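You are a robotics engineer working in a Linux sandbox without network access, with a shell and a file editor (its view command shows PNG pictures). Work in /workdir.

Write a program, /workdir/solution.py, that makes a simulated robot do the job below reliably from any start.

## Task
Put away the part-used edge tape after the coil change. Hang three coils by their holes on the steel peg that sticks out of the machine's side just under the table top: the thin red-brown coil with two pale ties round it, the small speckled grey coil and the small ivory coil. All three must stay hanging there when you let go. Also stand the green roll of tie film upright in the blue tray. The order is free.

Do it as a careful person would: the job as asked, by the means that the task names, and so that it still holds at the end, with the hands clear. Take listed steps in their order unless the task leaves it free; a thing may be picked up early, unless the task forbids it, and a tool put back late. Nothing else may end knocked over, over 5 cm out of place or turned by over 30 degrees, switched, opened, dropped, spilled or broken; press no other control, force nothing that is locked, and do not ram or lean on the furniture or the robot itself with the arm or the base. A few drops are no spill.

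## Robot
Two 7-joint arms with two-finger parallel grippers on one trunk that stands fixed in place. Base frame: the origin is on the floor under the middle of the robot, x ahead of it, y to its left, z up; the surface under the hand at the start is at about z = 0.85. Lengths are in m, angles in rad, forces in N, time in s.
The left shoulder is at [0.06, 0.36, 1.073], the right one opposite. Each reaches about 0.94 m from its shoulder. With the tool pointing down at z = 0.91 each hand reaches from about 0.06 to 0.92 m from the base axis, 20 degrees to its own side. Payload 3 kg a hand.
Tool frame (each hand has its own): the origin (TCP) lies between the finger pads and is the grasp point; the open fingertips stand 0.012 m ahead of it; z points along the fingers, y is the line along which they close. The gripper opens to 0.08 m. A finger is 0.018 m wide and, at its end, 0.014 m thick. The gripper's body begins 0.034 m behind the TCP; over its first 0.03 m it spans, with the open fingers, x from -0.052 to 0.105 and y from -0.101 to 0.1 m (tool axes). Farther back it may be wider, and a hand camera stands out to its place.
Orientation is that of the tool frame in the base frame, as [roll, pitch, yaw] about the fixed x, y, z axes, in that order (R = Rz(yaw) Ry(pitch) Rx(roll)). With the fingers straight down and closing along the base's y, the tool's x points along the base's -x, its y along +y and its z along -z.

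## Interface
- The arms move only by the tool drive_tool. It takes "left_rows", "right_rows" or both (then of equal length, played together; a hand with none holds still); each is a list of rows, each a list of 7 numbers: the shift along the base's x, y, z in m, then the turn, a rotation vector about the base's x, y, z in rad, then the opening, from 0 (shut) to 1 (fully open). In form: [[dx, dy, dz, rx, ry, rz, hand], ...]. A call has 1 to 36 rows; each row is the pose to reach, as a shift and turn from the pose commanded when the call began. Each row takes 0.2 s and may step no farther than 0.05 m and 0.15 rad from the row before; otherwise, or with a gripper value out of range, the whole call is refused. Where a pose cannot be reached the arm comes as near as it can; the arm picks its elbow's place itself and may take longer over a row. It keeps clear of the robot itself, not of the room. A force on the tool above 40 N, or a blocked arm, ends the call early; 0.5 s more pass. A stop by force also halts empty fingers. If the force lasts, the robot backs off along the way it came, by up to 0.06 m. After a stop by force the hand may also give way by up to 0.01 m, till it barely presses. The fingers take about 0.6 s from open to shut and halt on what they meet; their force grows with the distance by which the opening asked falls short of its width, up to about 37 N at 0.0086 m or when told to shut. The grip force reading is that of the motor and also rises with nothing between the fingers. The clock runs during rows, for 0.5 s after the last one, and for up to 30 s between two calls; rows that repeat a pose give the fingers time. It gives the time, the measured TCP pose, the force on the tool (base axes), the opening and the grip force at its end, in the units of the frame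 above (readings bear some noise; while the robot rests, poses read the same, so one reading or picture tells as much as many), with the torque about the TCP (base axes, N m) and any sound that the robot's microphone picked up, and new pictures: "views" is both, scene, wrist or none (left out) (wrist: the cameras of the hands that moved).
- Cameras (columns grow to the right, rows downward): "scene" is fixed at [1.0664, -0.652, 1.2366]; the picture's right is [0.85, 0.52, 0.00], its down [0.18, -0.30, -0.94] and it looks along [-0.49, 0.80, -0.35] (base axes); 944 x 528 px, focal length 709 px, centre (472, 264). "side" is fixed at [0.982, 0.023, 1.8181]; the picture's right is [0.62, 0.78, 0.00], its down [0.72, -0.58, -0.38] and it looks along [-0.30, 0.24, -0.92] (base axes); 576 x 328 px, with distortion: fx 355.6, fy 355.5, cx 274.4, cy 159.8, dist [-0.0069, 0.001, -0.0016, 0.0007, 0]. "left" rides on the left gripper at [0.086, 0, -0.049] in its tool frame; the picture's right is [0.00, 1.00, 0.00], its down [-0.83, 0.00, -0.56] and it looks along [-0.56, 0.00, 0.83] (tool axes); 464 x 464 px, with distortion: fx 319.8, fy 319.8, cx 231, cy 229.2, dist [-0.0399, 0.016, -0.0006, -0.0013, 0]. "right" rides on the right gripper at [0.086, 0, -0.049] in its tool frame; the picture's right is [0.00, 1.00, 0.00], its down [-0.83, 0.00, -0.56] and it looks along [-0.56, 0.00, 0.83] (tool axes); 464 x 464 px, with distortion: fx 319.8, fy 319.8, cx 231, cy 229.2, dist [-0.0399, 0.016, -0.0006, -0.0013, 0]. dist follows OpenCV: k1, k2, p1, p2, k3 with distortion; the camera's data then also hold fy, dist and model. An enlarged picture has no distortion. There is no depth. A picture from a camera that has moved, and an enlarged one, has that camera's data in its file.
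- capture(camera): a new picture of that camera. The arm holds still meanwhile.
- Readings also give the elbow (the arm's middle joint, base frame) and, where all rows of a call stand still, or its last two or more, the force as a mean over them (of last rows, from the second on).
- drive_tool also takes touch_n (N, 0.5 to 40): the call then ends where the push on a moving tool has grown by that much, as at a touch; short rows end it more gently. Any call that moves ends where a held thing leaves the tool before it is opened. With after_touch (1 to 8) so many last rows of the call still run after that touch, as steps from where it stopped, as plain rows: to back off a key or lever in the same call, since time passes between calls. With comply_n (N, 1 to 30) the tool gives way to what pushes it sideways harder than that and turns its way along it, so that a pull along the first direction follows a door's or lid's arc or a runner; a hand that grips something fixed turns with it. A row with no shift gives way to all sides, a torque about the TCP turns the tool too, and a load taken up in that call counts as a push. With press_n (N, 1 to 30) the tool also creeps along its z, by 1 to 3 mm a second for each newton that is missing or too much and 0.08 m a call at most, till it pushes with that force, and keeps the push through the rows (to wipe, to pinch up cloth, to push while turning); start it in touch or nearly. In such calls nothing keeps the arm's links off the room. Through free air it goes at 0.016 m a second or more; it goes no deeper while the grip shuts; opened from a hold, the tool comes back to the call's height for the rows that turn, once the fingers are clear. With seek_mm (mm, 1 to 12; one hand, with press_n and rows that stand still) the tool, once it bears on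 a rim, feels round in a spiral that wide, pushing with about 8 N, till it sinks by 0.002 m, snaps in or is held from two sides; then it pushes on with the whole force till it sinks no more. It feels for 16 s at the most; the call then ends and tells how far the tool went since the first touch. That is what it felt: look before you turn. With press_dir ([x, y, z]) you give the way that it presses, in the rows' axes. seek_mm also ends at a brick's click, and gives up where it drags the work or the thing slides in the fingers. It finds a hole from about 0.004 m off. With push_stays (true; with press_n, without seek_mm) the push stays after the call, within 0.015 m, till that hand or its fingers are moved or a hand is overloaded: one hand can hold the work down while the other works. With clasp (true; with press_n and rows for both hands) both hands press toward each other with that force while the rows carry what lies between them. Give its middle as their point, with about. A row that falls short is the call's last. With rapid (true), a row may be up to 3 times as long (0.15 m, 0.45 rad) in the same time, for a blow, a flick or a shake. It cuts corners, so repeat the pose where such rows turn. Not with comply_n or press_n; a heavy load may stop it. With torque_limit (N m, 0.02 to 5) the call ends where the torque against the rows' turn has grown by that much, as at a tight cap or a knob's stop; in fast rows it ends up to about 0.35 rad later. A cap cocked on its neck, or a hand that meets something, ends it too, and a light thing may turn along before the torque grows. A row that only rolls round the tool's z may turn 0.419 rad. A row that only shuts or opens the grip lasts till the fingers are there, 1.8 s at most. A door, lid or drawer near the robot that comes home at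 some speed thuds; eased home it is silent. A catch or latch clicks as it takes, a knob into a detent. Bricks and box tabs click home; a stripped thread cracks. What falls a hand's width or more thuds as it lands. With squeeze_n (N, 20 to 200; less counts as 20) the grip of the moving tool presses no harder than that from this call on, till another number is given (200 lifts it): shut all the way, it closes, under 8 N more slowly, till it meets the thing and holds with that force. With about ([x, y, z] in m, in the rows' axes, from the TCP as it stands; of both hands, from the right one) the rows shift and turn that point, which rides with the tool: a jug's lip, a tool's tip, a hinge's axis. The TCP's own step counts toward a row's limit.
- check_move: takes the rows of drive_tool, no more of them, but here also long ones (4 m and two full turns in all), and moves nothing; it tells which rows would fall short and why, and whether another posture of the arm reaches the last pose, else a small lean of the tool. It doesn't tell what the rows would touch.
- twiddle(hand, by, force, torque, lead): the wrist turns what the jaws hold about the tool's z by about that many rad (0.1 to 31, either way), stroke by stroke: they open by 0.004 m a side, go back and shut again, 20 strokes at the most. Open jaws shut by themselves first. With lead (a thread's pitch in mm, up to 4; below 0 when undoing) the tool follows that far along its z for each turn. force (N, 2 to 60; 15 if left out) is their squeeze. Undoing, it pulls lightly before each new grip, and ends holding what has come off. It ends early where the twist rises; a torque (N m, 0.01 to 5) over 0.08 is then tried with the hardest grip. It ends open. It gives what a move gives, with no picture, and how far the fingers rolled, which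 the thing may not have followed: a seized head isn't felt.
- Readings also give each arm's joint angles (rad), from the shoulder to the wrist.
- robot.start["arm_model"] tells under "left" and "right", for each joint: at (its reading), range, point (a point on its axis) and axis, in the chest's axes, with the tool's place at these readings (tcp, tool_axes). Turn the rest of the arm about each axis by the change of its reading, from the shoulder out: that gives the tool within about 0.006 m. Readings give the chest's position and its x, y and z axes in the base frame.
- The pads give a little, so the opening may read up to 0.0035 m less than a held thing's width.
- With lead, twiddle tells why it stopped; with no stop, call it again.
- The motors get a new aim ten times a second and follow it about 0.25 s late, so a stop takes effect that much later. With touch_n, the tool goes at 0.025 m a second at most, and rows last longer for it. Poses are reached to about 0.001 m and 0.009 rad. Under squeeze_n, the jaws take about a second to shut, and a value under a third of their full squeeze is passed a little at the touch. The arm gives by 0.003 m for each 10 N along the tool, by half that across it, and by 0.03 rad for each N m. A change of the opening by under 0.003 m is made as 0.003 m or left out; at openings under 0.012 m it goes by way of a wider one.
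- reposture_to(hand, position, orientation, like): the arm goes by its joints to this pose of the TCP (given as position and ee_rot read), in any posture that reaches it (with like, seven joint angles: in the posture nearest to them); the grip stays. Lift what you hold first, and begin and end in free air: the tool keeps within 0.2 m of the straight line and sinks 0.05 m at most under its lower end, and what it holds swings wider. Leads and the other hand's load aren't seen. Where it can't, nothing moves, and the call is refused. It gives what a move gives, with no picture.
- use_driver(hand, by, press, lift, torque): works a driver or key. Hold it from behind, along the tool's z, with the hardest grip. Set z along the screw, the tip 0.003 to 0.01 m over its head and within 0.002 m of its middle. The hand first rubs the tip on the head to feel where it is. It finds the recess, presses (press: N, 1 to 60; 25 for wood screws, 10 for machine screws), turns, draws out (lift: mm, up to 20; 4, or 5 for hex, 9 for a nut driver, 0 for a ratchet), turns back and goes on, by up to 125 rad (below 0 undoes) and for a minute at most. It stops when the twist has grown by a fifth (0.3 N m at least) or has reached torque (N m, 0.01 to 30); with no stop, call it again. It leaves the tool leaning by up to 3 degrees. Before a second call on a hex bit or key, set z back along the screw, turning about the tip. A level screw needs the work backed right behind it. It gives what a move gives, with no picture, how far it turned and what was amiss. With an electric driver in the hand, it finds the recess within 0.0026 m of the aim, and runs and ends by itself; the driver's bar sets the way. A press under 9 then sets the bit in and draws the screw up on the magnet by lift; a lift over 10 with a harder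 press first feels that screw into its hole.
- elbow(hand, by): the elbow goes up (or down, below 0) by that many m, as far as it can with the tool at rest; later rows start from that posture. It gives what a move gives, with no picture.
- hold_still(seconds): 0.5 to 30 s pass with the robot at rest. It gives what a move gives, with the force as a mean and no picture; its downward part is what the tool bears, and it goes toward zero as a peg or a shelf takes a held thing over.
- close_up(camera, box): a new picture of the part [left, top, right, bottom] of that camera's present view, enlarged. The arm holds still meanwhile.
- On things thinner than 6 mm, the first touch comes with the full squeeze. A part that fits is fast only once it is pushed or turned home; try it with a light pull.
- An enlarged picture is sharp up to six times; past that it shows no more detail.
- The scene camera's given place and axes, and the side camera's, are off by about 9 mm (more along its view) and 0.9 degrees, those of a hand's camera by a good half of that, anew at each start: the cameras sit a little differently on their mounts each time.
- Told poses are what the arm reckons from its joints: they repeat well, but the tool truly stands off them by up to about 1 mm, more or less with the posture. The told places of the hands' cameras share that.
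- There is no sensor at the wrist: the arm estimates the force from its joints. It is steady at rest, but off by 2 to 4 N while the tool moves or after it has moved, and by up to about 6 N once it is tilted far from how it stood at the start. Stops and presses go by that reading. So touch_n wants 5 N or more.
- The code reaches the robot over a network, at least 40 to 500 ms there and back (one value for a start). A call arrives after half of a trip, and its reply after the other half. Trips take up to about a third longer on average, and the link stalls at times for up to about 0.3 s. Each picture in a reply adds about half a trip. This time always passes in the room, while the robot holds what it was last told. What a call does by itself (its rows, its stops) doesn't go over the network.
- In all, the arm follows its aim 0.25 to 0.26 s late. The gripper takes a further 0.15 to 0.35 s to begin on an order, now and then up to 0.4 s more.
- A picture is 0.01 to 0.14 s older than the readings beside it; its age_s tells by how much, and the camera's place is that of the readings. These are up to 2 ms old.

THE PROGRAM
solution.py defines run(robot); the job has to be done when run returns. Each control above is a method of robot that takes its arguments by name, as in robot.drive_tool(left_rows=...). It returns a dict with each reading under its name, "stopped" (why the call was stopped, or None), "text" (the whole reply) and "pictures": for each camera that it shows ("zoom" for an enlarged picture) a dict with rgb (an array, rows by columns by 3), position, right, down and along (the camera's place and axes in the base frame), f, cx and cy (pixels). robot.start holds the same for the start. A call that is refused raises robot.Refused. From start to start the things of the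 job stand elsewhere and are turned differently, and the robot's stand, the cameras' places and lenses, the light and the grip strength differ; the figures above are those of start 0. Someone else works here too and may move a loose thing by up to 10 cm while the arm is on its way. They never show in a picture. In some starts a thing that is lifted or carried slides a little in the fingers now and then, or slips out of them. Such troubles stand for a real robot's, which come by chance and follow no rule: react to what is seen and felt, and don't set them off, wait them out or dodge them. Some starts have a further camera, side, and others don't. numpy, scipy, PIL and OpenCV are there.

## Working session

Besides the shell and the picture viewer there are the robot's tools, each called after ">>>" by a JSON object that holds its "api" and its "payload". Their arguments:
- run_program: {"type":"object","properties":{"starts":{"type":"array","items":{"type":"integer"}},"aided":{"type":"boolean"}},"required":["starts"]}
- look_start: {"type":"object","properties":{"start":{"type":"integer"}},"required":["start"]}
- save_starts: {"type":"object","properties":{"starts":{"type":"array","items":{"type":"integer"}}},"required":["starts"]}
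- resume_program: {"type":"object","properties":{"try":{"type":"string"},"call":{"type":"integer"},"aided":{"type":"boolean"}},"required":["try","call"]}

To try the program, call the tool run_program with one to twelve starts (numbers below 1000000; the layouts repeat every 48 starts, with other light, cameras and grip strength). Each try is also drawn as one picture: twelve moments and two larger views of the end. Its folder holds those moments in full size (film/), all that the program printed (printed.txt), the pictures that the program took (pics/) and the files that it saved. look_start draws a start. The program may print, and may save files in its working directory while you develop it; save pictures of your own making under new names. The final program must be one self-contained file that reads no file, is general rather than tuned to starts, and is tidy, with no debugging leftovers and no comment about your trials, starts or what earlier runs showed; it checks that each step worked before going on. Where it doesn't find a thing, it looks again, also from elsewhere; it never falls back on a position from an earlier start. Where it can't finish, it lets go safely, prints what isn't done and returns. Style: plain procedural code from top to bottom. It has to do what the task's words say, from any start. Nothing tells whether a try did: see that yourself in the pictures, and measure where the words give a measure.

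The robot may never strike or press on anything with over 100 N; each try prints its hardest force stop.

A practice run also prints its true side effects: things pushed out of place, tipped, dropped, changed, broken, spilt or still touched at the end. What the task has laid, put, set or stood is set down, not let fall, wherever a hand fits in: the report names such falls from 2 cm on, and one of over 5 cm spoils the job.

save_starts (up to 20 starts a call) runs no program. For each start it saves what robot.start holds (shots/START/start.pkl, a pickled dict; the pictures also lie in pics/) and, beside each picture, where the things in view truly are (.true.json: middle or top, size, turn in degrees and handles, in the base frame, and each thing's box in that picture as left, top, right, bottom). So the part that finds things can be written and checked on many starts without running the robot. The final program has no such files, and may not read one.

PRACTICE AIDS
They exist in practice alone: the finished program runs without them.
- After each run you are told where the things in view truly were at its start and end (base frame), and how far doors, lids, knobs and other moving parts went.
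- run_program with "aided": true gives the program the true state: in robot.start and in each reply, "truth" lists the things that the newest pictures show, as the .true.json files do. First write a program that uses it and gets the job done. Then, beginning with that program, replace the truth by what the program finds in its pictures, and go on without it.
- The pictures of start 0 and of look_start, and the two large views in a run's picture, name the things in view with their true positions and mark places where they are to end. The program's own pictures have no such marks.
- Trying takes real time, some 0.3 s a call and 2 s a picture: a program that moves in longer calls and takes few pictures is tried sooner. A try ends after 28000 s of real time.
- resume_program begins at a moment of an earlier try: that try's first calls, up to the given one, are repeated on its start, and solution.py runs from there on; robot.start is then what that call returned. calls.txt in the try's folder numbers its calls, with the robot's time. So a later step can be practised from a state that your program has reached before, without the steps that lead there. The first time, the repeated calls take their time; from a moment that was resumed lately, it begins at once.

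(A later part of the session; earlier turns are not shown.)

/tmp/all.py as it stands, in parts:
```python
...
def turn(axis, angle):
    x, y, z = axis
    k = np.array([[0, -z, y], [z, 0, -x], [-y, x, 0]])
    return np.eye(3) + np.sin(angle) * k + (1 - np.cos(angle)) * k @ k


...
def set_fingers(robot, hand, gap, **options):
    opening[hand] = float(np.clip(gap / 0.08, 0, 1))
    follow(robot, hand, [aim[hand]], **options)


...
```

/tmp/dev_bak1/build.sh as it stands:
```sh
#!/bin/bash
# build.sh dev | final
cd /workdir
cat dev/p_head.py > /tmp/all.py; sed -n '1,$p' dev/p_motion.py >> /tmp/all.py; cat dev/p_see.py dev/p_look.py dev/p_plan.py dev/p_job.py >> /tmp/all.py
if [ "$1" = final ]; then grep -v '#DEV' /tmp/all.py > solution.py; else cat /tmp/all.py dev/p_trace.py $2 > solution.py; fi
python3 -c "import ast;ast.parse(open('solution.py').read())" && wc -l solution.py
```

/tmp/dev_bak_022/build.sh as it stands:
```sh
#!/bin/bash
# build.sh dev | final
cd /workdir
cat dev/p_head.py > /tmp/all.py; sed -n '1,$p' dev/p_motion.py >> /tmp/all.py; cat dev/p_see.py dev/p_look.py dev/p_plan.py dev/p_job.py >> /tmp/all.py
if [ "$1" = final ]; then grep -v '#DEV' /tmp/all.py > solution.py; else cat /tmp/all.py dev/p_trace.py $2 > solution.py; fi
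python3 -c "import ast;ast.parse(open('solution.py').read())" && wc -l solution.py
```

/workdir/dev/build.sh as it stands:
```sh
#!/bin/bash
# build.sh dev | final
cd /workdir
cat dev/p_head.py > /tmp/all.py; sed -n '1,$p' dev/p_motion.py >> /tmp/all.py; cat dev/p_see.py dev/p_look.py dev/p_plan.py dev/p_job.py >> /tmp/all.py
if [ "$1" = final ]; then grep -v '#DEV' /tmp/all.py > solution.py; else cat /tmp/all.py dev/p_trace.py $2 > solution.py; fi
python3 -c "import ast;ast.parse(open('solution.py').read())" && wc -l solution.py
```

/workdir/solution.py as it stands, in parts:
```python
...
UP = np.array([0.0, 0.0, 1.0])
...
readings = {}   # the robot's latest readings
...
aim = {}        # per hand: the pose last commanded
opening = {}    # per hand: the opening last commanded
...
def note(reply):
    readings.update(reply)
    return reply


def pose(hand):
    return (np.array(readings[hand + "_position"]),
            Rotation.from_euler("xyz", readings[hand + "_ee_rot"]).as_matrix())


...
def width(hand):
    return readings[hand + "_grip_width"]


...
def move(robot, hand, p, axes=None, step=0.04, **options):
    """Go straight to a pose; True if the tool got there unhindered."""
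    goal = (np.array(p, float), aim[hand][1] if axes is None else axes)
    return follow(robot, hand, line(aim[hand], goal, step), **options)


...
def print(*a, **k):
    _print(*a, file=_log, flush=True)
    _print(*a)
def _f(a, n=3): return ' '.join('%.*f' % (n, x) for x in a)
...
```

```bash
cd /workdir; cat dev/p_see.py
```

```text
# ---------------------------------------------------------------- pictures

def camera_axes(pic):
    return np.column_stack([pic["right"], pic["down"], pic["along"]])


def project(pic, points):
    """Pixels of points in the base frame; points behind the camera land far outside."""
    local = (points - pic["position"]) @ camera_axes(pic)
    x, y = np.moveaxis(np.clip(local[..., :2] / np.maximum(local[..., 2:], 1e-4), -2, 2), -1, 0)
    k1, k2, p1, p2, k3 = pic["dist"]
    r2 = x * x + y * y
    gain = 1 + r2 * (k1 + r2 * (k2 + r2 * k3))
    return np.stack([pic["cx"] + pic["f"] * (x * gain + 2 * p1 * x * y + p2 * (r2 + 2 * x * x)),
                     pic["cy"] + pic["fy"] * (y * gain + 2 * p2 * x * y + p1 * (r2 + 2 * y * y))], -1)


def cast(pic, pixels, z):
    """The points at height z that show at these pixels."""
    lens = np.array([[pic["f"], 0, pic["cx"]], [0, pic["fy"], pic["cy"]], [0, 0, 1]])
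    flat = cv2.undistortPoints(np.array(pixels, float).reshape(-1, 1, 2), lens, np.array(pic["dist"]))[:, 0]
    rays = flat @ np.array([pic["right"], pic["down"]]) + pic["along"]
    return pic["position"] + rays * ((z - pic["position"][2]) / np.minimum(rays[:, 2:], -1e-3))


def in_view(pic):
    """The point of the table in the middle of the picture."""
    return cast(pic, [[pic["cx"], pic["cy"]]], TABLE)[0]


def sample(image, pixels):
    """The image's values at these pixels (rows of points), 0 outside it."""
    return cv2.remap(image, pixels.astype(np.float32), None, cv2.INTER_LINEAR)


def blank_out(pic, image, corners):
    cv2.fillConvexPoly(image, cv2.convexHull(project(pic, corners).astype(np.int32)), 0)


def clear_of_fingers(pic, p, axes, gap):
    """1 where the picture shows the room, 0 on the hand's own fingers and along the border."""
    clear = np.zeros(pic["rgb"].shape[:2], np.float32)
    clear[3:-3, 3:-3] = 1
    for side in (-1, 1):
        corners = [(x, side * (gap / 2 + y), z) for x in (-0.013, 0.013)
                   for y, z in ((-0.003, 0.015), (0.018, 0.015), (0.032, -0.02), (0.032, -0.034), (-0.003, -0.034))]
        blank_out(pic, clear, p + corners @ axes.T)
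    return clear


def log_colours(pic):
    return np.log(cv2.GaussianBlur(pic["rgb"], (0, 0), 0.8).astype(np.float32) + 10)


def gradients(image, blur):
    """How strongly the colour changes at each pixel, and across which doubled angle."""
    image = cv2.GaussianBlur(image, (0, 0), blur)
    gx, gy = (cv2.Sobel(image, -1, dx, 1 - dx) / 8 for dx in (1, 0))
    xx, xy, yy = (gx * gx).mean(2), (gx * gy).mean(2), (gy * gy).mean(2)
    return np.sqrt(xx + yy), np.dstack([xx - yy, 2 * xy]) / (xx + yy + 1e-12)[..., None]


def edges(pic, spread):
    """Per pixel the direction across a sharp edge, as a doubled angle of length 0 (no edge) to 1,
    smeared over `spread` pixels."""
    blur = max(1.0, spread / 2)
    image = np.log(pic["rgb"].astype(np.float32) + 25)
    grey = image.mean(2, keepdims=True)
    image = grey + 3 * (image - grey)
    fine, direction = gradients(image, blur)
    sharp = np.maximum(fine - gradients(image, 3 * blur)[0], 0) * blur
    return cv2.GaussianBlur(direction * (pic["clear"] * sharp / (sharp + 0.008))[..., None], (0, 0), spread)


def edge_match(field, pixels, margin=0.0):
    """How well the edges follow closed outlines (rows of pixels), at each pixel or that far to its side."""
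    step = np.roll(pixels, -1, 1) - np.roll(pixels, 1, 1)
    off = step[..., ::-1] * (-1, 1) / (np.linalg.norm(step, axis=2, keepdims=True) + 1e-9)
    doubled = np.stack([off[..., 0] ** 2 - off[..., 1] ** 2, 2 * off[..., 0] * off[..., 1]], 2)
    return np.sum(sample(field, pixels + margin * off) * doubled, 2)


def climb(score, start, spread, rounds=8):
    """The best-scoring set of numbers near `start` and its score, by trying ever closer round the best so far."""
    scatter = np.random.default_rng(0).uniform(-1, 1, (rounds, 60 * len(start), len(start)))
    scatter[:, 0] = 0
    best = np.array(start, float)
    for i in range(rounds):
        tries = best + scatter[i] * spread * 0.6 ** i
        scores = score(tries)
        best = tries[np.argmax(scores)]
    return best, scores.max()


def by_score(found):
    return found[1]


# ---------------------------------------------------------------- finding the coils

def ring_scorer(pic, near, frame=np.eye(3)):
    """A function that tells, from 0 to 1, how well rings about as far off as `near` match the picture's edges.
    It takes the ring's sizes and the middles of its upper face; the frame's z stands on that face."""
    spread = max(1.0, 0.002 * pic["f"] / ((near - pic["position"]) @ pic["along"]))
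    field, spokes = edges(pic, spread), circle(32) @ frame.T

    def score(ring, tops):
        total, seen = 0, 0
        for (radius, side), depth in product(((ring["outer"], 1), (ring["inner"], -1)), (0, ring["height"])):
            points = tops[:, None] + radius * spokes - depth * frame[:, 2]
            wall_shows = side * np.sum((pic["position"] - points) * spokes, 2) > 0
            pixels = project(pic, points)
            on, beside = edge_match(field, pixels), np.maximum(edge_match(field, pixels, 3 * side * spread), 0)
            weight = sample(pic["clear"], pixels) * (wall_shows if depth else 1 - 0.5 * wall_shows)
            total += np.sum(weight * (on - beside * (wall_shows == bool(depth))), 1)
            seen += np.sum(weight, 1)
        return total / (seen + 10)
    return score


def ring_colour(pic, colours, centre, radius):
    pixels = project(pic, centre + radius * circle(64))[None]
    shown = sample(pic["clear"], pixels)[0] > 0.99
    return np.median(sample(colours, pixels)[0][shown], 0) if shown.sum() > 3 else np.zeros(3)


def colour_credit(pic, colours, name, top):
    """What a ring's colours add to its score: one coil is red-brown (not orange), the others have no colour to
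    speak of, the ivory one is paler than the table, and only the grey one has a dark core."""
    ring = COILS[name]
    face = ring_colour(pic, colours, top, mid_radius(name))
    tint = face - ring_colour(pic, colours, at_height(top, TABLE), ring["inner"] - 0.02)
    if (tint[0] - tint[1] > 0.08) != (name == "red") or np.ptp(tint) > (0.55 if name == "red" else 0.25):
        return -1
    core = min(ring_colour(pic, colours, top, ring["inner"] + d).mean() for d in (-0.002, 0, 0.002))
    return dict(red=0, ivory=np.clip(0.4 * (tint.mean() - 0.15), -0.08, 0),
                grey=np.clip(0.15 * (face.mean() - core - 0.35), -0.05, 0.05))[name]


def mid_radius(name):
    return (COILS[name]["outer"] + COILS[name]["inner"]) / 2


def share_shown(pic, name, centre):
    return sample(pic["clear"], project(pic, centre + mid_radius(name) * circle(64))[None]).mean()


def find_coils(pic, names, near, half, share):
    """The centres of those of these coils that lie on the table within `half` of `near`, with at least that
    share of them in the picture. The search is wider than that, so that no coil is taken for another."""
    score, colours, rings = ring_scorer(pic, in_view(pic) + 0.025 * UP), log_colours(pic), []
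    for name in names:
        ring = COILS[name]
        tops = grid(at_height(near, TABLE + ring["height"]), half + 0.06, 0.006)
        scores = np.array([score(ring, row) for row in tops])
        peaks = scores == ndimage.maximum_filter(scores, 7)
        for start in tops[peaks][np.argsort(-scores[peaks])[:5]]:
            top, fit = climb(lambda tries: score(ring, tries), start, np.array([0.006, 0.006, 0]), 4)
            if share_shown(pic, name, top) >= 0.6 * share:
                rings.append((fit + colour_credit(pic, colours, name, top), name, top))
    found = {}
    for fit, name, top in sorted(rings, key=lambda ring: -ring[0]):
        if fit > 0.16 and name not in found and all(np.linalg.norm(top - other) > 0.07 for other in found.values()):
            found[name] = top
            report('coil', name, top, fit)  #DEV
    return {name: at_height(top, TABLE) for name, top in found.items()
            if np.abs(top - near)[:2].max() < half and share_shown(pic, name, top) >= share}


def apparent_top(pic, name, centre):
    """Where a lying coil's upper face seems to be if its distance is judged by its size."""
    top = centre + COILS[name]["height"] * UP
    score, sight = ring_scorer(pic, top), tool_axes(pic["right"], top - pic["position"])
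    shift, _ = climb(lambda shifts: score(COILS[name], top + shifts @ sight.T), np.zeros(3),
                     np.array([0.004, 0.004, 0.02]))
    return top + sight @ shift


def shows_hanging(pic, name, depth):
    """Whether this coil hangs on the peg, square or askew, with its near face about that far behind the stud.
    Only the grey coil is darker inside than on its face."""
    ring, fits = COILS[name], []
    expected = on_peg(depth, -ring["inner"])
    for yaw in np.linspace(-0.24, 0.24, 5):
        frame = turn(UP, yaw) @ peg_axes() * (1, -1, -1)
        score = ring_scorer(pic, expected, frame)
        for start in expected + np.linspace(-0.018, 0.018, 7)[:, None] * frame[:, 2]:
            fits.append((*climb(lambda tops: score(ring, tops), start, 0.004, 4), frame))
    top, fit, frame = max(fits, key=by_score)
    lower_half = circle(32)[10:23] @ frame.T
    arcs = top + np.array([mid_radius(name) * lower_half, ring["inner"] * lower_half - 0.008 * frame[:, 2]])
    face, inside = np.median(sample(log_colours(pic).mean(2), project(pic, arcs)), 1)
    report('hanging', name, np.r_[top], fit)  #DEV
    return fit > 0.18 and (face - inside > 0.33) == (name == "grey")


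# ---------------------------------------------------------------- finding the peg

def table_edges(pic):
    """The two plainest straight edges from the dark room onto the pale table top that face the robot: a point
    on each, and the way inward."""
    points = grid(in_view(pic), 0.45, 0.003)
    pixels = project(pic, points)
    shown = ndimage.minimum_filter(sample(pic["clear"], pixels), 5) > 0.99
    slope = np.dstack(np.gradient(sample(log_colours(pic).mean(2), pixels))[::-1])[shown]
    points, lines = points[shown], []
    for inward in circle(360):
        steps = np.round(points @ inward / 0.003).astype(int)
        contrast = np.convolve(np.bincount(steps - steps.min(), slope @ inward[:2]), np.ones(3), "same")
        best = steps.min() + np.argmax(contrast)
        point = points[np.abs(steps - best) <= 1].mean(0)
        lines.append((contrast.max() if inward @ point > 0 else -np.inf, point, inward))
    contrasts = np.array([found[0] for found in lines])
    peaks = np.flatnonzero(contrasts == ndimage.maximum_filter1d(contrasts, 61, mode="wrap"))
    return [lines[i][1:] for i in peaks[np.argsort(-contrasts[peaks])[:2]] if contrasts[i] > 0]


def find_rod(pic):
    """A bright rod that sticks out under an edge of the table: its free end and the way inward; else None."""
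    brightness, rods = log_colours(pic).mean(2), []
    for point, inward in table_edges(pic):
        side = np.cross(UP, inward)
        points = (point - PEG_DEPTH * UP + np.arange(-0.5, 0.5, 0.002)[:, None, None] * side
                  + np.arange(-0.22, 0.1, 0.004)[:, None] * inward)
        lanes = [project(pic, points + s * side) for s in (0, -0.014, 0.014)]
        on, left, right = (sample(brightness, lane) for lane in lanes)
        shown = np.min([sample(pic["clear"], lane) for lane in lanes], 0) > 0.99
        ridge = np.clip(shown * (on - np.maximum(left, right)), 0, 0.3) / 0.3
        windows = np.lib.stride_tricks.sliding_window_view(ridge, 30, axis=1)
        fits = windows[..., 6:].mean(2) - windows[..., :6].mean(2)
        row, column = np.unravel_index(np.argmax(fits), fits.shape)
        rods.append((fits[row, column], points[row, column + 6], inward))
    fit, end, inward = max(rods, key=lambda rod: rod[0], default=(0, None, None))
    if rods: report('rod', 'peg', end, fit)  #DEV
    return (end, inward) if fit > 0.45 else None


def find_stud(pics, near):
    """The top of the stud at the peg's free end, from close pictures taken from several sides; else None."""
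    fields = [edges(pic, 2.0) for pic in pics]

    def score(tops):
        rims = tops[:, None] + STUD_RADIUS * circle(20)
        return np.mean([edge_match(field, project(pic, rims)).mean(1) for pic, field in zip(pics, fields)], 0)
    layers = [grid(near + z * UP, 0.05, 0.0025).reshape(-1, 3) for z in np.arange(-0.03, 0.03, 0.003)]
    tops = np.array([layer[np.argmax(score(layer))] for layer in layers])
    top, fit = climb(score, tops[np.argmax(score(tops))], 0.003)
    report('stud', 'peg', top, fit)  #DEV
    return top if fit > 0.25 else None


def peg_axes():
    """The tool's axes for hanging a coil: x up, y to the right and z along the rod, toward the machine."""
    inward = world["inward"]
    return tool_axes(np.cross(inward, UP), np.cos(PEG_RISE) * inward - np.sin(PEG_RISE) * UP)


def on_peg(depth, above=0.0, right=0.0):
    """A point so far behind the stud, above the rod's upper side and to its right."""
    return places["stud"] + peg_axes() @ (above - STUD_HEIGHT, right, depth)


def inside_edge(p):
    """How far points lie inside the edge of the table under which the peg is."""
    return (p - on_peg(PEG_LENGTH)) @ world["inward"]


# ---------------------------------------------------------------- finding the roll, the tray and what is round them

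def tints(pic):
    """Per pixel, how much greener, bluer and warmer it is than the table top."""
    colours = log_colours(pic)
    brightness = colours.mean(2)
    pale = brightness >= np.percentile(brightness, 60)
    r, g, b = np.moveaxis(colours - np.median(colours[pale], 0), 2, 0)
    return (g - np.maximum(r, b)) * pic["clear"], (b - r) * (b > g - 0.05) * pic["clear"], (r - b) * pic["clear"]


def blobs(mask):
    """The pixels of the three largest patches in a mask."""
    labels, _ = ndimage.label(ndimage.binary_opening(mask))
    sizes = np.bincount(labels.ravel())[1:]
    return [np.argwhere(labels == i + 1)[:, ::-1] for i in np.argsort(-sizes)[:3] if sizes[i] > 150]


def fit_outline(pic, blob, body, yaws=(0,)):
    """Place and yaw on the table at which a convex body covers a patch, and the mean gap between their outlines."""
    ways = circle(32)[:, :2].T
    extremes = blob[np.argmax(blob @ ways, 0)]
    extents = np.sum(extremes * ways.T, 1) + 0.5
    cut_off = sample(pic["clear"], (extremes + 3 * ways.T)[None])[0] < 0.99
    middle = cast(pic, [extremes.mean(0)], TABLE + body[:, 2].mean())[0]
    scale = pic["f"] / ((middle - pic["position"]) @ pic["along"])

    def score(tries):
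        turned = np.einsum("nij,kj->nki", Rotation.from_euler("z", tries[:, 3:]).as_matrix(), body)
        gaps = (np.max(project(pic, turned + tries[:, None, :3]) @ ways, 1) - extents) / scale
        gaps = np.abs(np.where(cut_off, np.minimum(gaps, 0), gaps))
        return -np.minimum(gaps, 0.012).sum(1) / (np.sum(~cut_off) + 1)
    spread = np.array([0.03, 0.03, 0, 0.5 * (len(yaws) > 1)])
    best, fit = max((climb(score, np.r_[middle[:2], TABLE, yaw], spread) for yaw in yaws), key=by_score)
    return best[:3], best[3], -fit if cut_off.mean() < 0.45 else np.inf


def roll_points():
    """The outline of the standing roll, about its centre."""
    return np.vstack([(ROLL_RADIUS - bevel) * circle(16) + end * (ROLL_HEIGHT / 2 - 0.003 + bevel) * UP
                      for bevel in (0, 0.003) for end in (-1, 1)])


def tray_points():
    return np.array([np.r_[corner * (TRAY_HALF - 0.01) + 0.01 * way[:2], z]
                     for corner in product((-1, 1), (-1, 1)) for way in circle(8) for z in (0, TRAY_RIM)])


def in_tray(p, margin=0.0):
    return "tray" in places and all(np.abs((p - places["tray"]) @ world["tray axes"])[:2] < TRAY_HALF + margin)


def behind_tray_walls(pic):
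    """The picture without those walls of the tray that hide a part of what is in it."""
    clear = pic["clear"].copy()
    corners = places["tray"] + [(1, 1), (1, -1), (-1, -1), (-1, 1)] * (TRAY_HALF - 0.004) @ world["tray axes"].T[:2]
    for ends in np.stack([corners, np.roll(corners, 1, 0)], 1):
        if (pic["position"] - ends.mean(0)) @ (ends.mean(0) - places["tray"]) > 0:
            blank_out(pic, clear, np.vstack([ends, ends + (TRAY_RIM + 0.004) * UP]))
    return dict(pic, clear=clear)


def core_radius(pic, end, axis):
    """The radius of the pale core on this end of the roll."""
    green, frame = tints(pic)[0], tool_axes(pic["right"], axis)

    def score(tries):
        middles, radii = tries[:, None] * (1, 1, 0), tries[:, 2, None, None]
        inside, outside = (sample(green, project(pic, end + (middles + (radii + side) * circle(24)) @ frame.T))
                           for side in (-0.001, 0.001))
        return np.mean(outside - inside, 1)
    return climb(score, (0, 0, 0.01), np.array([0.005, 0.005, 0.001]))[0][2]


def toward_top(pic, centre, axis):
    """The roll's axis, pointing to its top: the end where more of the core shows. Where the picture
    doesn't tell, it points as it did before."""
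    axis = axis if (pic["position"] - centre) @ axis > 0 else -axis
    end = centre + ROLL_HEIGHT / 2 * axis
    sight = pic["position"] - end
    if unit(sight) @ axis > 0.6 and np.linalg.norm(sight) < 0.52:
        core = core_radius(pic, end, axis)
        report('core', 'core', np.array([1000 * core]), 0)  #DEV
        for radius, sign in ((CORE_AT_TOP, 1), (CORE_AT_FOOT, -1)):
            if abs(core - radius) < 0.0007:
                return sign * axis
    return axis if axis @ world["roll axis"] >= 0 else -axis


def find_roll(pic):
    """The roll's centre and axis, standing or lying, on the table or in the tray; else None.
    Glare pales the roll and white things beside it take on its colour, so several shades of green are tried."""
    green, rolls = tints(pic)[0], []
    patches = [blob for shade in (0.17, 0.26, 0.36) for blob in blobs(green > shade)[:1]]
    for blob, lying in product(patches, (False, True)):
        body, height, yaws = ((roll_points()[:, ::-1], ROLL_RADIUS, (0, 0.8, 1.6, 2.4)) if lying
                              else (roll_points(), ROLL_HEIGHT / 2, (0,)))
        foot, yaw, gap = fit_outline(pic, blob, body + height * UP, yaws)
        if in_tray(foot):
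            height += TRAY_FLOOR
            foot, yaw, gap = fit_outline(behind_tray_walls(pic), blob, body + height * UP, yaws)
        centre, axis = foot + height * UP, turn(UP, yaw)[:, 0] if lying else UP
        facing = unit(pic["position"] - centre) @ axis
        core = project(pic, centre + np.sign(facing) * ROLL_HEIGHT / 2 * axis)
        core_missing = abs(facing) > 0.5 and sample(green, core[None, None])[0, 0] > 0.17
        rolls.append((gap + 0.002 * core_missing, centre, axis))
    gap, centre, axis = min(rolls, key=lambda roll: roll[0], default=(np.inf, None, None))
    if rolls: report('roll' if axis[2] else 'lying', 'roll', centre, 100 * gap)  #DEV
    return (centre, toward_top(pic, centre, axis)) if gap < 0.004 else None


def find_tray(pic):
    """The middle of the tray's foot and the tray's axes; else None."""
    for blob in blobs(tints(pic)[1] > 0.25):
        foot, yaw, gap = fit_outline(pic, blob, tray_points(), (0, 0.8, 1.6, 2.4))
        if gap < 0.004:
            report('tray', 'tray', foot, 100 * gap)  #DEV
            return foot, turn(UP, yaw)
    return None


def find_jar(pic):
    """The foot of the jar, by its blue lid; else None."""
    blue = tints(pic)[1]
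    blank_out(pic, blue, places["tray"] + 1.05 * tray_points() @ world["tray axes"].T)
    lid = np.vstack([LID["outer"] * circle(16) + z * UP for z in (LID["height"] - 0.015, LID["height"])])
    fits = [fit_outline(pic, blob, lid) for blob in blobs(blue > 0.25)]
    foot, _, gap = min(fits, key=lambda fit: fit[2], default=(None, 0, np.inf))
    if fits: report('jar', 'jar', foot, 100 * gap)  #DEV
    return foot if gap < 0.004 else None


def find_cup(pic, jar):
    """The foot of the steel cup beside the jar, by its rim; else None."""
    field = edges(pic, 1.5)

    def score(feet):
        rims = feet[:, None] + CUP["outer"] * circle(24) + CUP["height"] * UP
        return edge_match(field, project(pic, rims)).mean(1)
    feet = grid(jar, 0.15, 0.003).reshape(-1, 3)
    feet = feet[np.linalg.norm(feet - jar, axis=1) > JAR["outer"] + CUP["outer"]]
    foot, fit = climb(score, feet[np.argmax(score(feet))], np.array([0.003, 0.003, 0]), 4)
    report('cup', 'cup', foot, fit)  #DEV
    return foot if fit > 0.38 else None


def find_clutter(pic):
    """Points on the wooden and other warm-coloured things on the table, but for coils and what is in the tray."""
    pixels = 3 * np.argwhere(tints(pic)[2][::3, ::3] > 0.45)[:, ::-1]
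    points = cast(pic, pixels, TABLE + CLUTTER_HEIGHT / 2) if len(pixels) else []
    coils = [(places[name], ring["outer"] + 0.025) for name, ring in COILS.items() if name in places]
    points = [p[:2] for p in points if not in_tray(p) and all(np.linalg.norm(p - c) > r for c, r in coils)]
    return cKDTree(np.reshape(points, (-1, 2)))
```

```bash
cd /workdir; cat dev/p_look.py; cat dev/ed.py
```

```text
# ---------------------------------------------------------------- looking

def picture(robot, hand):
    pic = dict(robot.capture(camera=hand)["pictures"][hand])
    pic.update({key: np.array(pic[key], float) for key in ("position", "right", "down", "along")})
    axes, (shift, tilt) = camera_axes(pic), arms[hand]["camera_error"].reshape(2, 3)
    pic["position"] += axes @ shift
    pic["right"], pic["down"], pic["along"] = (axes @ Rotation.from_rotvec(tilt).as_matrix()).T
    pic["clear"] = clear_of_fingers(pic, *pose(hand), width(hand))
    keep(hand, pic)  #DEV
    return pic


def look(robot, hand, target, distance, heading=None, from_above=False):
    """A picture of a place: aslant, along the heading, or straight down; from nearer where the arm is too short."""
    make_way_for(robot, hand)
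    arm, out = arms[hand], outward(hand, target)
    heading = out if heading is None else heading
    if from_above:
        axes = tool_axes(np.cross(heading, UP), -arm["view"][0] * heading - arm["view"][2] * UP)
    else:
        axes = tool_axes(np.cross(UP, heading), -UP)
    p = target - axes @ (arm["camera"] + distance * arm["view"])
    spots = (p - back * out for back in (0, 0.03, 0.06, -0.04, 0.1, -0.08, 0.15, 0.2, 0.3, 0.45, 0.6))
    opening[hand] = 1.0
    travel(robot, hand, next((spot for spot in spots if posture(hand, spot, axes) is not None), p), axes)
    if width(hand) < 0.075:
        set_fingers(robot, hand, 0.08)
    return picture(robot, hand)


def loose_coils():
    return [name for name in COILS if name not in world["done"]]


def observe(pic, near=None, half=0.0):
    """Note where the picture shows the tray, the roll and, within `half` of `near`, the coils; name what it shows."""
    seen = {} if near is None else find_coils(pic, loose_coils(), near, half, 0.5)
    tray = find_tray(pic)
    if tray:
        seen["tray"], world["tray axes"] = tray
    places.update(seen)
    roll = find_roll(pic)
    if roll:
        seen["roll"], world["roll axis"] = roll
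    places.update(seen)
    return set(seen)


def survey(robot, wanted):
    """Look over the table from one place after another till these things have been seen."""
    for name in wanted:
        places.pop(name, None)
    for hand, x, y in LOOKOUTS:
        pic = look(robot, hand, np.array([x, y, TABLE]), 0.6, np.array([1.0, 0, 0]))
        observe(pic, in_view(pic), 0.36)
        if all(name in places for name in wanted):
            return


def calibrate(robot, hand):
    """Measure how far a hand's camera sits off its told place and axes, by looking at one coil from two sides,
    from near and from far. The unknowns are the coil's x and y, the camera's shift and its tilt."""
    names = sorted((name for name in COILS if name in places), key=lambda n: np.linalg.norm(places[n] - shoulder(hand)))
    for name in names:
        rows, sides = [np.diag([0, 0, 0.2, 0.2, 0.2, 0.1, 0.1, 0.1])], [np.zeros(8)]
        for swing, distance in ((-0.9, 0.5), (-0.9, 0.27), (0.9, 0.27), (0.9, 0.5)):
            pic = look(robot, hand, places[name], distance, turn(UP, swing) @ outward(hand, places[name]))
            seen = find_coils(pic, [name], places[name], 0.06, 0.4)
            if not seen:
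                break
            top, axes = apparent_top(pic, name, seen[name]), camera_axes(pic)
            trust = (axes * (1, 1, 0.1 / distance)).T
            rows.append(trust @ np.hstack([np.eye(3, 2), -axes, np.cross(top - pic["position"], axes.T).T]))
            sides.append(trust @ (top - (TABLE + COILS[name]["height"]) * UP))
        else:
            unknowns, misfit = np.linalg.lstsq(np.vstack(rows), np.hstack(sides), rcond=None)[:2]
            report('shift', hand, np.r_[unknowns[2:], np.sqrt(misfit)] * 1000, 0)  #DEV
            if np.sqrt(misfit[0]) < 0.01:
                arms[hand]["camera_error"] += unknowns[2:]
                return


def locate_peg(robot):
    """Find the peg from afar, then measure its stud from close by."""
    for hand, x, y in LOOKOUTS:
        if hand != "right":
            continue
        rise(robot, hand)
        pic = look(robot, hand, np.array([x, y, TABLE]), 0.6, np.array([1.0, 0, 0]))
        rod = find_rod(pic)
        if rod is None:
            continue
        observe(pic, in_view(pic), 0.36)
        end, inward = rod
        near = end + STUD_HEIGHT * UP
        pics = [look(robot, hand, near + 0.02 * inward, 0.22, turn(UP, swing) @ inward) for swing in (-0.8, 0, 0.8)]
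        stud = find_stud(pics, near)
        if stud is not None:
            places["stud"], world["inward"], world["clutter"] = stud, inward, find_clutter(pic)
            return rise(robot, hand)
    raise Setback("the peg wasn't found")


def locate_coil(robot, hand, name):
    """Look where the coil was last seen, then round there, then everywhere; True if it lies on the table."""
    if name in places:
        last = places[name]
        for distance, swing in ((0.33, 0), (0.48, 0.6), (0.48, -0.6)):
            pic = look(robot, hand, last, distance, turn(UP, swing) @ outward(hand, last))
            if name in observe(pic, last, distance / 2):
                return True
    survey(robot, [name])
    return name in places


def look_at_end(robot):
    """Learn at which end the lying roll has its top."""
    centre, axis = places["roll"], world["roll axis"]
    heading = axis if axis @ outward("left", centre) > 0 else -axis
    world["roll axis"] = toward_top(look(robot, "left", centre - 0.1 * heading, 0.3, heading), centre, axis)


def locate_roll(robot):
    """Find roll and tray from above, and what stands round them."""
    for swing in (0, 0.5, -0.5, 0):
        if swing == 0 and not {"roll", "tray"} <= set(places):
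            survey(robot, ["roll", "tray"])
        known = [places[name] for name in ("roll", "tray") if name in places]
        if not known:
            break
        middle = at_height(np.mean(known, 0), TABLE)
        pic = look(robot, "left", middle, 0.48, turn(UP, swing) @ outward("left", middle), from_above=True)
        if {"roll", "tray"} <= observe(pic):
            world["clutter"], jar = find_clutter(pic), find_jar(pic)
            if jar is not None:
                places["jar"], cup = jar, find_cup(pic, jar)
                places.update({} if cup is None else {"cup": cup})
            return
        if swing < 0:
            places.pop("roll", None)
    raise Setback("the roll or the tray wasn't found")
def sub(f,old,new):
    f='/workdir/dev/p_%s.py'%f; s=open(f).read(); assert s.count(old)==1,(f,old,s.count(old)); open(f,'w').write(s.replace(old,new))
def cut(f,a,b,new):
    f='/workdir/dev/p_%s.py'%f; s=open(f).read(); i=s.index(a); j=s.index(b,i) if b else len(s); open(f,'w').write(s[:i]+new+s[j:])
```

```bash
cd /workdir; python3 /tmp/t22.py | cut -c1-260
```

```text
red 108 19
   012_start13 g34 [28.8, 27.8, 27.8, 27.8, 27.8, 27.8] [0.0, -7.0, -6.0, -7.0, -5.0, -7.0] ok -0.001
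   012_start19 g21 [28.4, 30.4, 30.4, 30.4, 31.0, 30.7] [2.0, -5.0, -4.0, -5.0, -3.0, -4.0] SLIP hang_coil>thread t20
   012_start19 g21 [28.1, 28.1, 30.7, 30.7, 29.0, 29.0] [2.0, -4.0, -8.0, -6.0, -2.0, -3.0] ok 0.011
   016_start57 g32 [29.1, 28.0, 28.0, 28.0, 28.0, 28.0] [2.0, -5.0, -4.0, -5.0, -4.0, -3.0] ok 0.012
   016_start58 g30 [29.4, 28.1, 28.1, 28.1, 28.1, 27.8] [2.0, -6.0, -6.0, -7.0, -6.0, -5.0] ok 0.015
   021_start71 g32 [29.4, 28.3, 28.3, 28.3, 28.3, 28.3] [0.0, -7.0, -5.0, -6.0, -7.0, -7.0] ok 0.013
   021_start81 g30 [29.1, 28.0, 28.0, 28.0, 27.9, 28.1] [0.0, -8.0, -5.0, -7.0, -9.0, -8.0] ok -0.000
   023_start59 g30 [29.1, 28.1, 28.1, 28.1, 28.1, 28.1] [4.0, -4.0, -3.0, -4.0, -4.0, -3.0] ok -0.007
   024_start105 g37 [28.9, 27.8, 27.8, 27.8, 27.8, 27.8] [3.0, -6.0, -4.0, -5.0, -6.0, -3.0] ok 0.012
   024_start107 g29 [29.4, 28.2, 28.2, 28.2, 28.2, 28.2] [-1.0, -6.0, -5.0, -6.0, -2.0, -1.0] ok -0.006
   025_start116 g20 [29.8, 30.1, 32.1, 0.0] [2.0, -6.0, -5.0, 1.0] SLIP hang_coil>carry_to t9
   025_start122 g45 [28.6, 27.7, 27.7, 27.7, 27.7, 27.7] [2.0, -4.0, -4.0, -5.0, -4.0, -5.0] ok 0.007
   026_start116 g21 [29.5, 28.8, 29.1, 29.3, 0.0] [2.0, -6.0, -6.0, -6.0, 2.0] SLIP hang_coil>thread t11
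   026_start60 g20 [27.8, 28.8, 28.8, 28.8, 27.8, 29.1] [-1.0, -6.0, -5.0, -6.0, -7.0, -7.0] ok 0.011
grey 105 13
   022_start53 g29 [17.7, 17.7, 17.7, 0.0] [1.0, -1.0, -1.0, -0.0] SLIP hang_coil>carry_to t4
   022_start62 g34 [17.6, 17.6, 17.6, 0.0] [3.0, 0.0, -0.0, 3.0] SLIP hang_coil>carry_to t5
   023_start76 g30 [19.5, 19.5, 19.5, 0.0] [-1.0, -2.0, -2.0, -0.0] SLIP hang_coil>carry_to t5
   023_start76 g30 [18.9, 17.9, 17.9, 17.9, 17.3, 17.0] [1.0, 1.0, -2.0, -1.0, 2.0, 0.0] ok 0.005
   026_start99 g21 [19.2, 18.1, 17.9, 17.9, 18.1, 18.1] [-2.0, -2.0, -1.0, -4.0, -6.0, -7.0] ok -0.006
ivory 100 8
   016_start56 g40 [18.2, 17.2, 17.2, 17.2, 17.2, 17.2] [0.0, -4.0, -4.0, -4.0, -3.0, -4.0] ok 0.008
['t2', 't20', 't2', 't1', 't1', 't4', 't2', 't3', 't2', 't4', 't1', 't4', 't2', 't2', 't1', 't4', 't5', 't1', 't1', 't5', 't2', 't1', 't1', 't1', 't1', 't1', 't2', 't1', 't9', 't3', 't1', 't4', 't6', 't11', 't2', 't2', 't6', 't1', 't1', 't1']

   016_start60 g20 [27.8, 0.0] [1.0, -2.0] SLIP carry_across>carry_to t2
   016_start60 g20 [27.8, 28.8, 0.0] [1.0, -7.0, -0.0] SLIP carry_across>carry_to t3
   016_start60 g20 [28.2, 28.8, 28.8, 29.1, 28.2, 29.4] [1.0, -8.0, -6.0, -7.0, -8.0, -8.0] ok 0.015
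   025_start116 g20 [29.8, 30.1, 32.1, 0.0] [2.0, -6.0, -5.0, 1.0] SLIP hang_coil>carry_to t9
   026_start60 g20 [27.8, 28.8, 28.8, 28.8, 27.8, 29.1] [-1.0, -6.0, -5.0, -6.0, -7.0, -7.0] ok 0.011
   012_start19 g21 [28.4, 30.4, 30.4, 30.4, 31.0, 30.7] [2.0, -5.0, -4.0, -5.0, -3.0, -4.0] SLIP hang_coil>thread t20
   012_start19 g21 [28.1, 28.1, 30.7, 30.7, 29.0, 29.0] [2.0, -4.0, -8.0, -6.0, -2.0, -3.0] ok 0.011
   023_start99 g21 [29.0, 19.0] [-1.0, -2.0] SLIP carry_across>carry_to t1
   023_start99 g21 [27.8, 28.1, 28.5, 28.5, 28.3, 30.7] [-1.0, -7.0, -7.0, -7.0, -11.0, -13.0] ok 0.025
   026_start116 g21 [29.8, 30.1, 31.9] [3.0, -6.0, -4.0] SLIP carry_across>carry_to t6
   026_start116 g21 [29.5, 28.8, 29.1, 29.3, 0.0] [2.0, -6.0, -6.0, -6.0, 2.0] SLIP hang_coil>thread t11
   026_start19 g21 [28.4, 28.1, 30.4] [3.0, -4.0, -3.0] SLIP carry_across>carry_to t6
   026_start19 g21 [27.7, 28.1, 28.1, 28.1, 28.1, 28.4] [1.0, -6.0, -3.0, -6.0, -2.0, -5.0] ok 0.009
   026_start99 g21 [29.0, 28.9, 28.9, 28.9, 28.6, 28.1] [-2.0, -8.0, -8.0, -6.0, -11.0, -11.0] ok 0.015
   021_start78 g22 [28.7, 0.0] [-0.0, -1.0] SLIP carry_across>carry_to t2
   021_start78 g22 [27.7, 27.9, 27.9, 27.9, 27.9, 28.1] [-1.0, -8.0, -7.0, -6.0, -5.0, -6.0] ok 0.007
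   022_start61 g22 [28.5, 28.2, 28.2, 28.2, 28.2, 28.5] [-1.0, -5.0, -6.0, -6.0, -3.0, -0.0] ok -0.000
   016_start63 g23 [28.0, 27.9, 27.9, 27.9, 27.9, 28.0] [1.0, -5.0, -6.0, -6.0, -6.0, -6.0] ok 0.008
   024_start104 g23 [29.4, 28.6, 28.6, 28.6, 28.4, 28.4] [1.0, -6.0, -6.0, -7.0, -8.0, -7.0] ok -0.004
   012_start35 g24 [29.8, 30.1, 30.1, 30.1, 30.1, 30.7] [3.0, -7.0, -6.0, -6.0, -5.0, -5.0] ok 0.017
   024_start103 g24 [30.0, 30.0, 30.0, 30.0, 30.0, 30.0] [2.0, -3.0, -5.0, -5.0, -5.0, -5.0] ok 0.000
   024_start106 g24 [30.0, 30.0, 30.0, 30.0, 30.0, 30.8] [0.0, -7.0, -6.0, -7.0, -6.0, -5.0] ok 0.020
   012_start21 g25 [27.9, 27.7, 27.7, 27.9, 27.7, 27.9] [-1.0, -5.0, -6.0, -7.0, -5.0, -6.0] ok -0.002
   016_start55 g25 [30.2, 30.0, 30.0, 30.0, 30.0, 30.2] [0.0, -6.0, -5.0, -5.0, -5.0, -8.0] ok 0.001
   021_start79 g25 [28.2, 27.9, 28.9, 28.9, 27.5, 27.9] [1.0, -4.0, -6.0, -5.0, -3.0, -5.0] ok 0.005
   025_start115 g25 [28.8, 28.1, 29.7, 29.7, 28.4, 28.6] [1.0, -6.0, -4.0, -6.0, -8.0, -8.0] ok 0.001
   026_start115 g25 [28.6, 28.0, 28.0, 28.0, 28.0, 28.1] [1.0, -6.0, -5.0, -5.0, -7.0, -11.0] ok 0.011
   022_start49 g26 [28.4, 28.1, 28.1, 28.1, 28.1, 28.1] [2.0, -7.0, -7.0, -7.0, -4.0, -6.0] ok 0.009
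[21, 21, 21, 21, 22, 22, 23, 23, 24, 24, 24, 24, 25, 25, 25, 26, 27, 29, 29, 29, 29, 29, 29, 30, 30, 30, 30, 30, 30, 31, 31, 31, 31, 31, 32, 32, 32, 33, 33, 33, 33, 33, 34, 34, 34, 34, 34, 34, 35, 35, 35, 35, 36, 37, 37, 37, 38, 38, 39, 39, 39, 39, 40, 40, 40,
```

View /workdir/runs/026_start116/film.png

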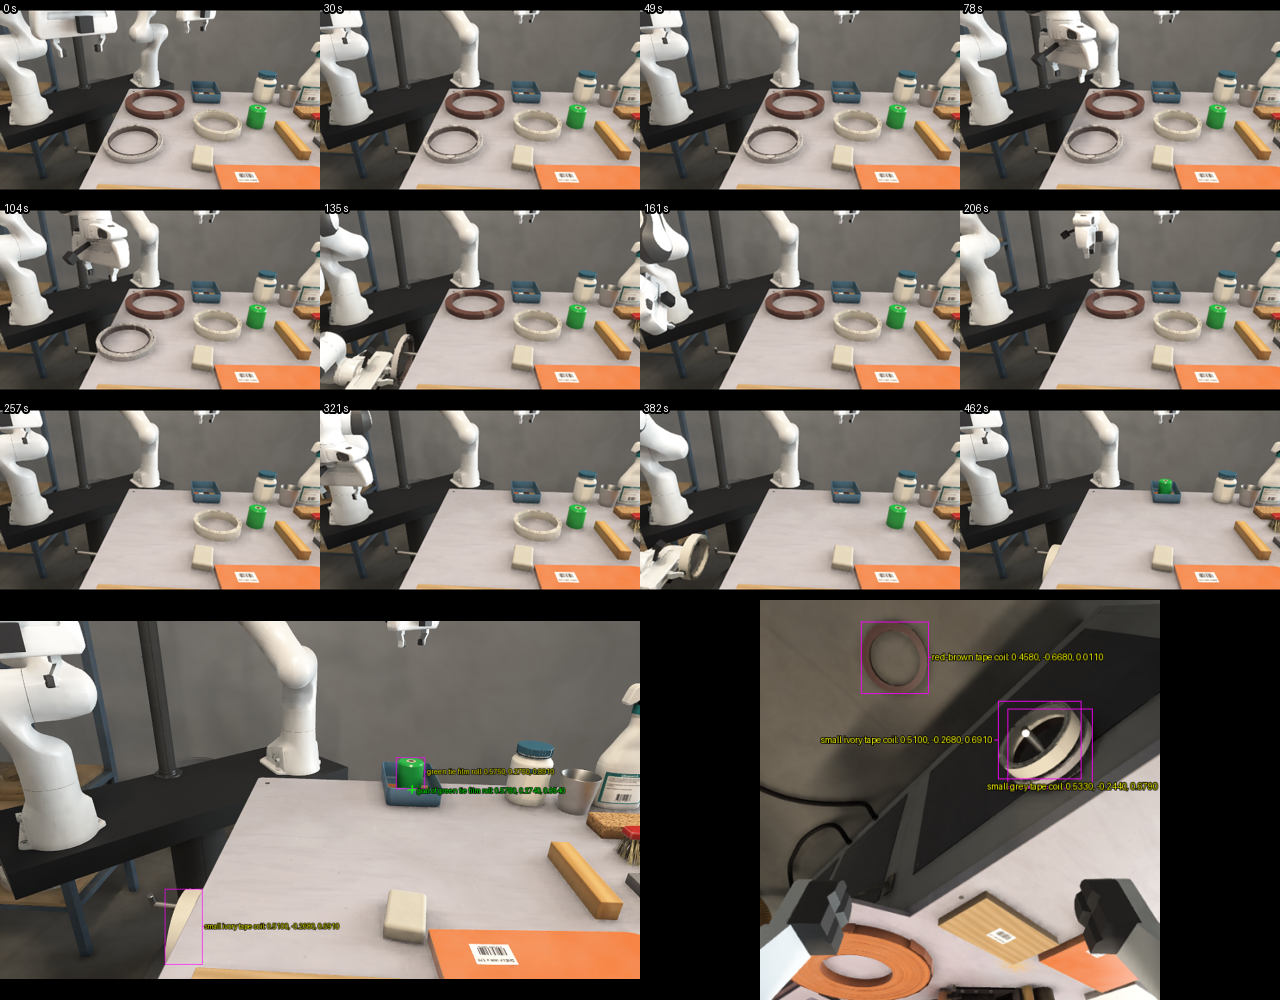

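```bash
cd /workdir; sed -n 60,125p runs/026_start116/calls.txt | cut -c1-150; ls dev
```

```text
60 115.2 s drive_tool
61 117.9 s drive_tool
62 126.0 s drive_tool
63 130.5 s drive_tool
64 132.0 s drive_tool
65 135.2 s drive_tool
66 138.2 s drive_tool
67 139.1 s drive_tool
68 143.6 s drive_tool
69 145.1 s drive_tool
70 146.7 s drive_tool
71 150.0 s drive_tool
72 151.9 s drive_tool
73 152.1 s capture
74 161.0 s drive_tool
75 165.7 s drive_tool
76 167.1 s drive_tool
77 171.4 s reposture_to
78 171.6 s capture
79 175.6 s reposture_to
80 177.4 s drive_tool
81 177.6 s capture
82 182.2 s drive_tool
83 184.2 s drive_tool
84 186.0 s drive_tool
85 189.8 s drive_tool
86 190.7 s drive_tool
87 194.0 s drive_tool
88 197.9 s drive_tool
89 199.2 s drive_tool
90 201.2 s drive_tool
91 202.9 s drive_tool
92 205.9 s reposture_to
93 207.3 s drive_tool
94 207.5 s capture
95 210.8 s reposture_to
96 212.5 s drive_tool
97 212.7 s capture
98 217.3 s drive_tool
99 219.3 s drive_tool
100 220.9 s drive_tool
101 225.2 s drive_tool
102 227.7 s drive_tool
103 230.2 s drive_tool
104 231.1 s drive_tool
105 232.8 s drive_tool
106 236.0 s drive_tool
107 237.5 s drive_tool
108 241.5 s reposture_to
109 242.8 s drive_tool
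110 243.0 s capture
111 246.0 s reposture_to
112 246.2 s capture
113 250.3 s reposture_to
114 250.5 s capture
115 253.0 s reposture_to
116 253.2 s capture
117 256.8 s reposture_to
118 259.0 s reposture_to
119 259.2 s capture
120 263.0 s reposture_to
121 264.6 s reposture_to
122 264.9 s capture
123 267.7 s reposture_to
124 270.5 s reposture_to
125 270.7 s capture
build.sh
drop.sh
e1.py
e2.py
e3.py
ed.py
extra_drop.py
kin.py
lib.py
logs.py
off.py
p_head.py
p_job.py
p_job0.py
p_look.py
p_motion.py
p_plan.py
p_see.py
p_trace.py
p_truth.py
pics.py
sheet.py
show.py
solution_aided.py
study1.py
study2.py
study3.py
t_cal.py
t_col.py
t_dims.py
t_find.py
t_find2.py
t_held.py
t_mask.py
t_over.py
t_peg.py
t_plan.py
t_polar.py
t_ring.py
t_roll.py
t_tray.py
tr.sh
vlib.py
```

```bash
cd /workdir; cat > dev/extra_sag.py <<'EOF'

def run(robot):
    note(robot.start)
    hand = "right"
    aim[hand], opening[hand] = pose(hand), 0.0
    def show(tag):
        r = robot.capture(camera="right"); note(r)
        p, R = pose(hand)
        for t in r["truth"]:
            if t["name"].startswith("red-brown"):
                d = (np.array(t["centre"]) - p) @ R
                print("%s t%.1f w %.4f centre in tool %s sag %.1f deg" % (tag, readings["t"], width(hand), _f(d, 4), np.degrees(np.arctan2(d[2] - 0.003, abs(d[1])))), {k: v for k, v in t.items() if k in ("turn", "tilt")})
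                return
        print(tag, "not seen", width(hand))
    show("grip")
    p0, R0 = aim[hand]
    move(robot, hand, p0 + 0.045 * UP, step=0.02); show("lift")
    for i in range(4):
        note(robot.hold_still(seconds=2)); show("hold")
    for i in range(3):
        move(robot, hand, p0 + 0.045 * UP + (0.02, -0.05, 0), step=0.03); show("to")
        move(robot, hand, p0 + 0.045 * UP, step=0.03); show("fro")
    move(robot, hand, p0 + 0.08 * UP, step=0.04); show("up")
    move(robot, hand, p0 + 0.045 * UP, step=0.04); show("down")
EOF
dev/build.sh dev dev/extra_sag.py; grep -n "def climb" solution.py
```

```text
1452 solution.py
348:def climb(score, start, spread, rounds=8):
```

>>> {"api": "resume_program", "payload": {"try": "026_start116", "call": 99, "aided": true}}

```text
start 116: the program ran to its end; ended at 247 s after 27 calls; force stops 0; side effects: coil brown is still touched; picture: runs/027_start116/film.png
truly, at the start (base frame, m): red-brown tape coil middle [0.501, 0.032, 0.861], turned -136.0 degrees; coil peg top [0.507, -0.271, 0.757], turned -45.0 degrees; small grey tape coil middle [0.67, -0.199, 0.859], turned 100.0 degrees; small ivory tape coil middle [0.785, 0.078, 0.866], turned -135.0 degrees; green tie film roll middle [0.864, 0.2, 0.886], turned 129.0 degrees; offcut tray top [0.578, 0.274, 0.854], turned -45.0 degrees; blue offcut tray middle [0.578, 0.274, 0.872], turned -45.0 degrees; tape offcut middle [0.549, 0.249, 0.854], turned -45.0 degrees; tape offcut middle [0.575, 0.258, 0.854], turned -45.0 degrees; tape offcut middle [0.588, 0.283, 0.854], turned -45.0 degrees; tape offcut middle [0.614, 0.293, 0.854], turned -45.0 degrees; lid middle [0.778, 0.439, 0.974], turned 135.0 degrees; glue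 pellet jar middle [0.778, 0.439, 0.914], turned 135.0 degrees; part label middle [0.905, -0.325, 0.868], turned -135.0 degrees; oak drawer panel middle [0.905, -0.325, 0.859], turned -135.0 degrees; hard felt pad middle [0.863, -0.099, 0.862], turned -55.0 degrees
truly, at the end (base frame, m): red-brown tape coil middle [0.496, 0.045, 0.898], turned -128.0 degrees; coil peg top [0.507, -0.271, 0.757], turned -45.0 degrees; small grey tape coil middle [0.533, -0.244, 0.679], turned -70.0 degrees; small ivory tape coil middle [0.785, 0.078, 0.866], turned -135.0 degrees; green tie film roll middle [0.864, 0.2, 0.886], turned 129.0 degrees; offcut tray top [0.578, 0.274, 0.854], turned -45.0 degrees; tape offcut middle [0.549, 0.249, 0.854], turned -45.0 degrees; tape offcut middle [0.575, 0.258, 0.854], turned -45.0 degrees; blue offcut tray middle [0.578, 0.274, 0.872], turned -45.0 degrees; tape offcut middle [0.588, 0.283, 0.854], turned -45.0 degrees; tape offcut middle [0.614, 0.293, 0.854], turned -45.0 degrees
grip t219.3 w 0.0295 centre in tool -0.0011 -0.1126 0.0030 sag -0.0 deg {'tilt': 0}
lift t221.4 w 0.0288 centre in tool -0.0108 -0.1120 0.0092 sag 3.2 deg {'tilt': 7}
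hold t224.4 w 0.0290 centre in tool -0.0105 -0.1124 0.0094 sag 3.2 deg {'tilt': 6}
hold t227.4 w 0.0290 centre in tool -0.0105 -0.1124 0.0094 sag 3.2 deg {'tilt': 6}
hold t230.5 w 0.0290 centre in tool -0.0105 -0.1124 0.0094 sag 3.2 deg {'tilt': 6}
hold t233.5 w 0.0290 centre in tool -0.0105 -0.1124 0.0094 sag 3.2 deg {'tilt': 6}
to t235.2 w 0.0290 centre in tool -0.0104 -0.1119 0.0096 sag 3.4 deg {'tilt': 6}
fro t236.8 w 0.0290 centre in tool -0.0105 -0.1120 0.0097 sag 3.4 deg {'tilt': 6}
to t239.2 w 0.0290 centre in tool -0.0108 -0.1123 0.0101 sag 3.6 deg {'tilt': 6}
fro t240.8 w 0.0290 centre in tool -0.0102 -0.1114 0.0097 sag 3.5 deg {'tilt': 6}
to t242.5 w 0.0290 centre in tool -0.0109 -0.1123 0.0098 sag 3.5 deg {'tilt': 6}
fro t244.1 w 0.0290 centre in tool -0.0113 -0.1114 0.0100 sag 3.6 deg {'tilt': 7}
up t245.5 w 0.0290 centre in tool -0.0111 -0.1119 0.0107 sag 3.9 deg {'tilt': 7}
down t247.0 w 0.0293 centre in tool -0.0111 -0.1116 0.0108 sag 4.0 deg {'tilt': 7}
```

```bash
cd /workdir; cat > dev/extra_sag.py <<'EOF'

def run(robot):
    note(robot.start)
    hand = "right"
    aim[hand], opening[hand] = pose(hand), 0.063 / 0.08
    def show(tag):
        r = robot.capture(camera="right"); note(r)
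        p, R = pose(hand)
        for t in r["truth"]:
            if t["name"].startswith("red-brown"):
                d = (np.array(t["centre"]) - p) @ R
                print("%s t%.1f w %.4f centre in tool %s sag %.1f deg" % (tag, readings["t"], width(hand), _f(d, 4), np.degrees(np.arctan2(d[2] - 0.003, abs(d[1])))), {k: v for k, v in t.items() if k in ("turn", "tilt")}, 'at %.1f' % np.degrees(np.arctan2(*(p - t["centre"])[1::-1])))
                return np.array(t["centre"])
        print(tag, "not seen", width(hand))
    c = show("open")
    for k in range(16):
        set_fingers(robot, hand, 0); c = show("shut")
        set_fingers(robot, hand, 0.05)
        p, R = aim[hand]; T = turn(UP, np.radians(-3))
        move(robot, hand, c + T @ (p - c), T @ R)
EOF
dev/build.sh dev dev/extra_sag.py
```

```text
1448 solution.py
```

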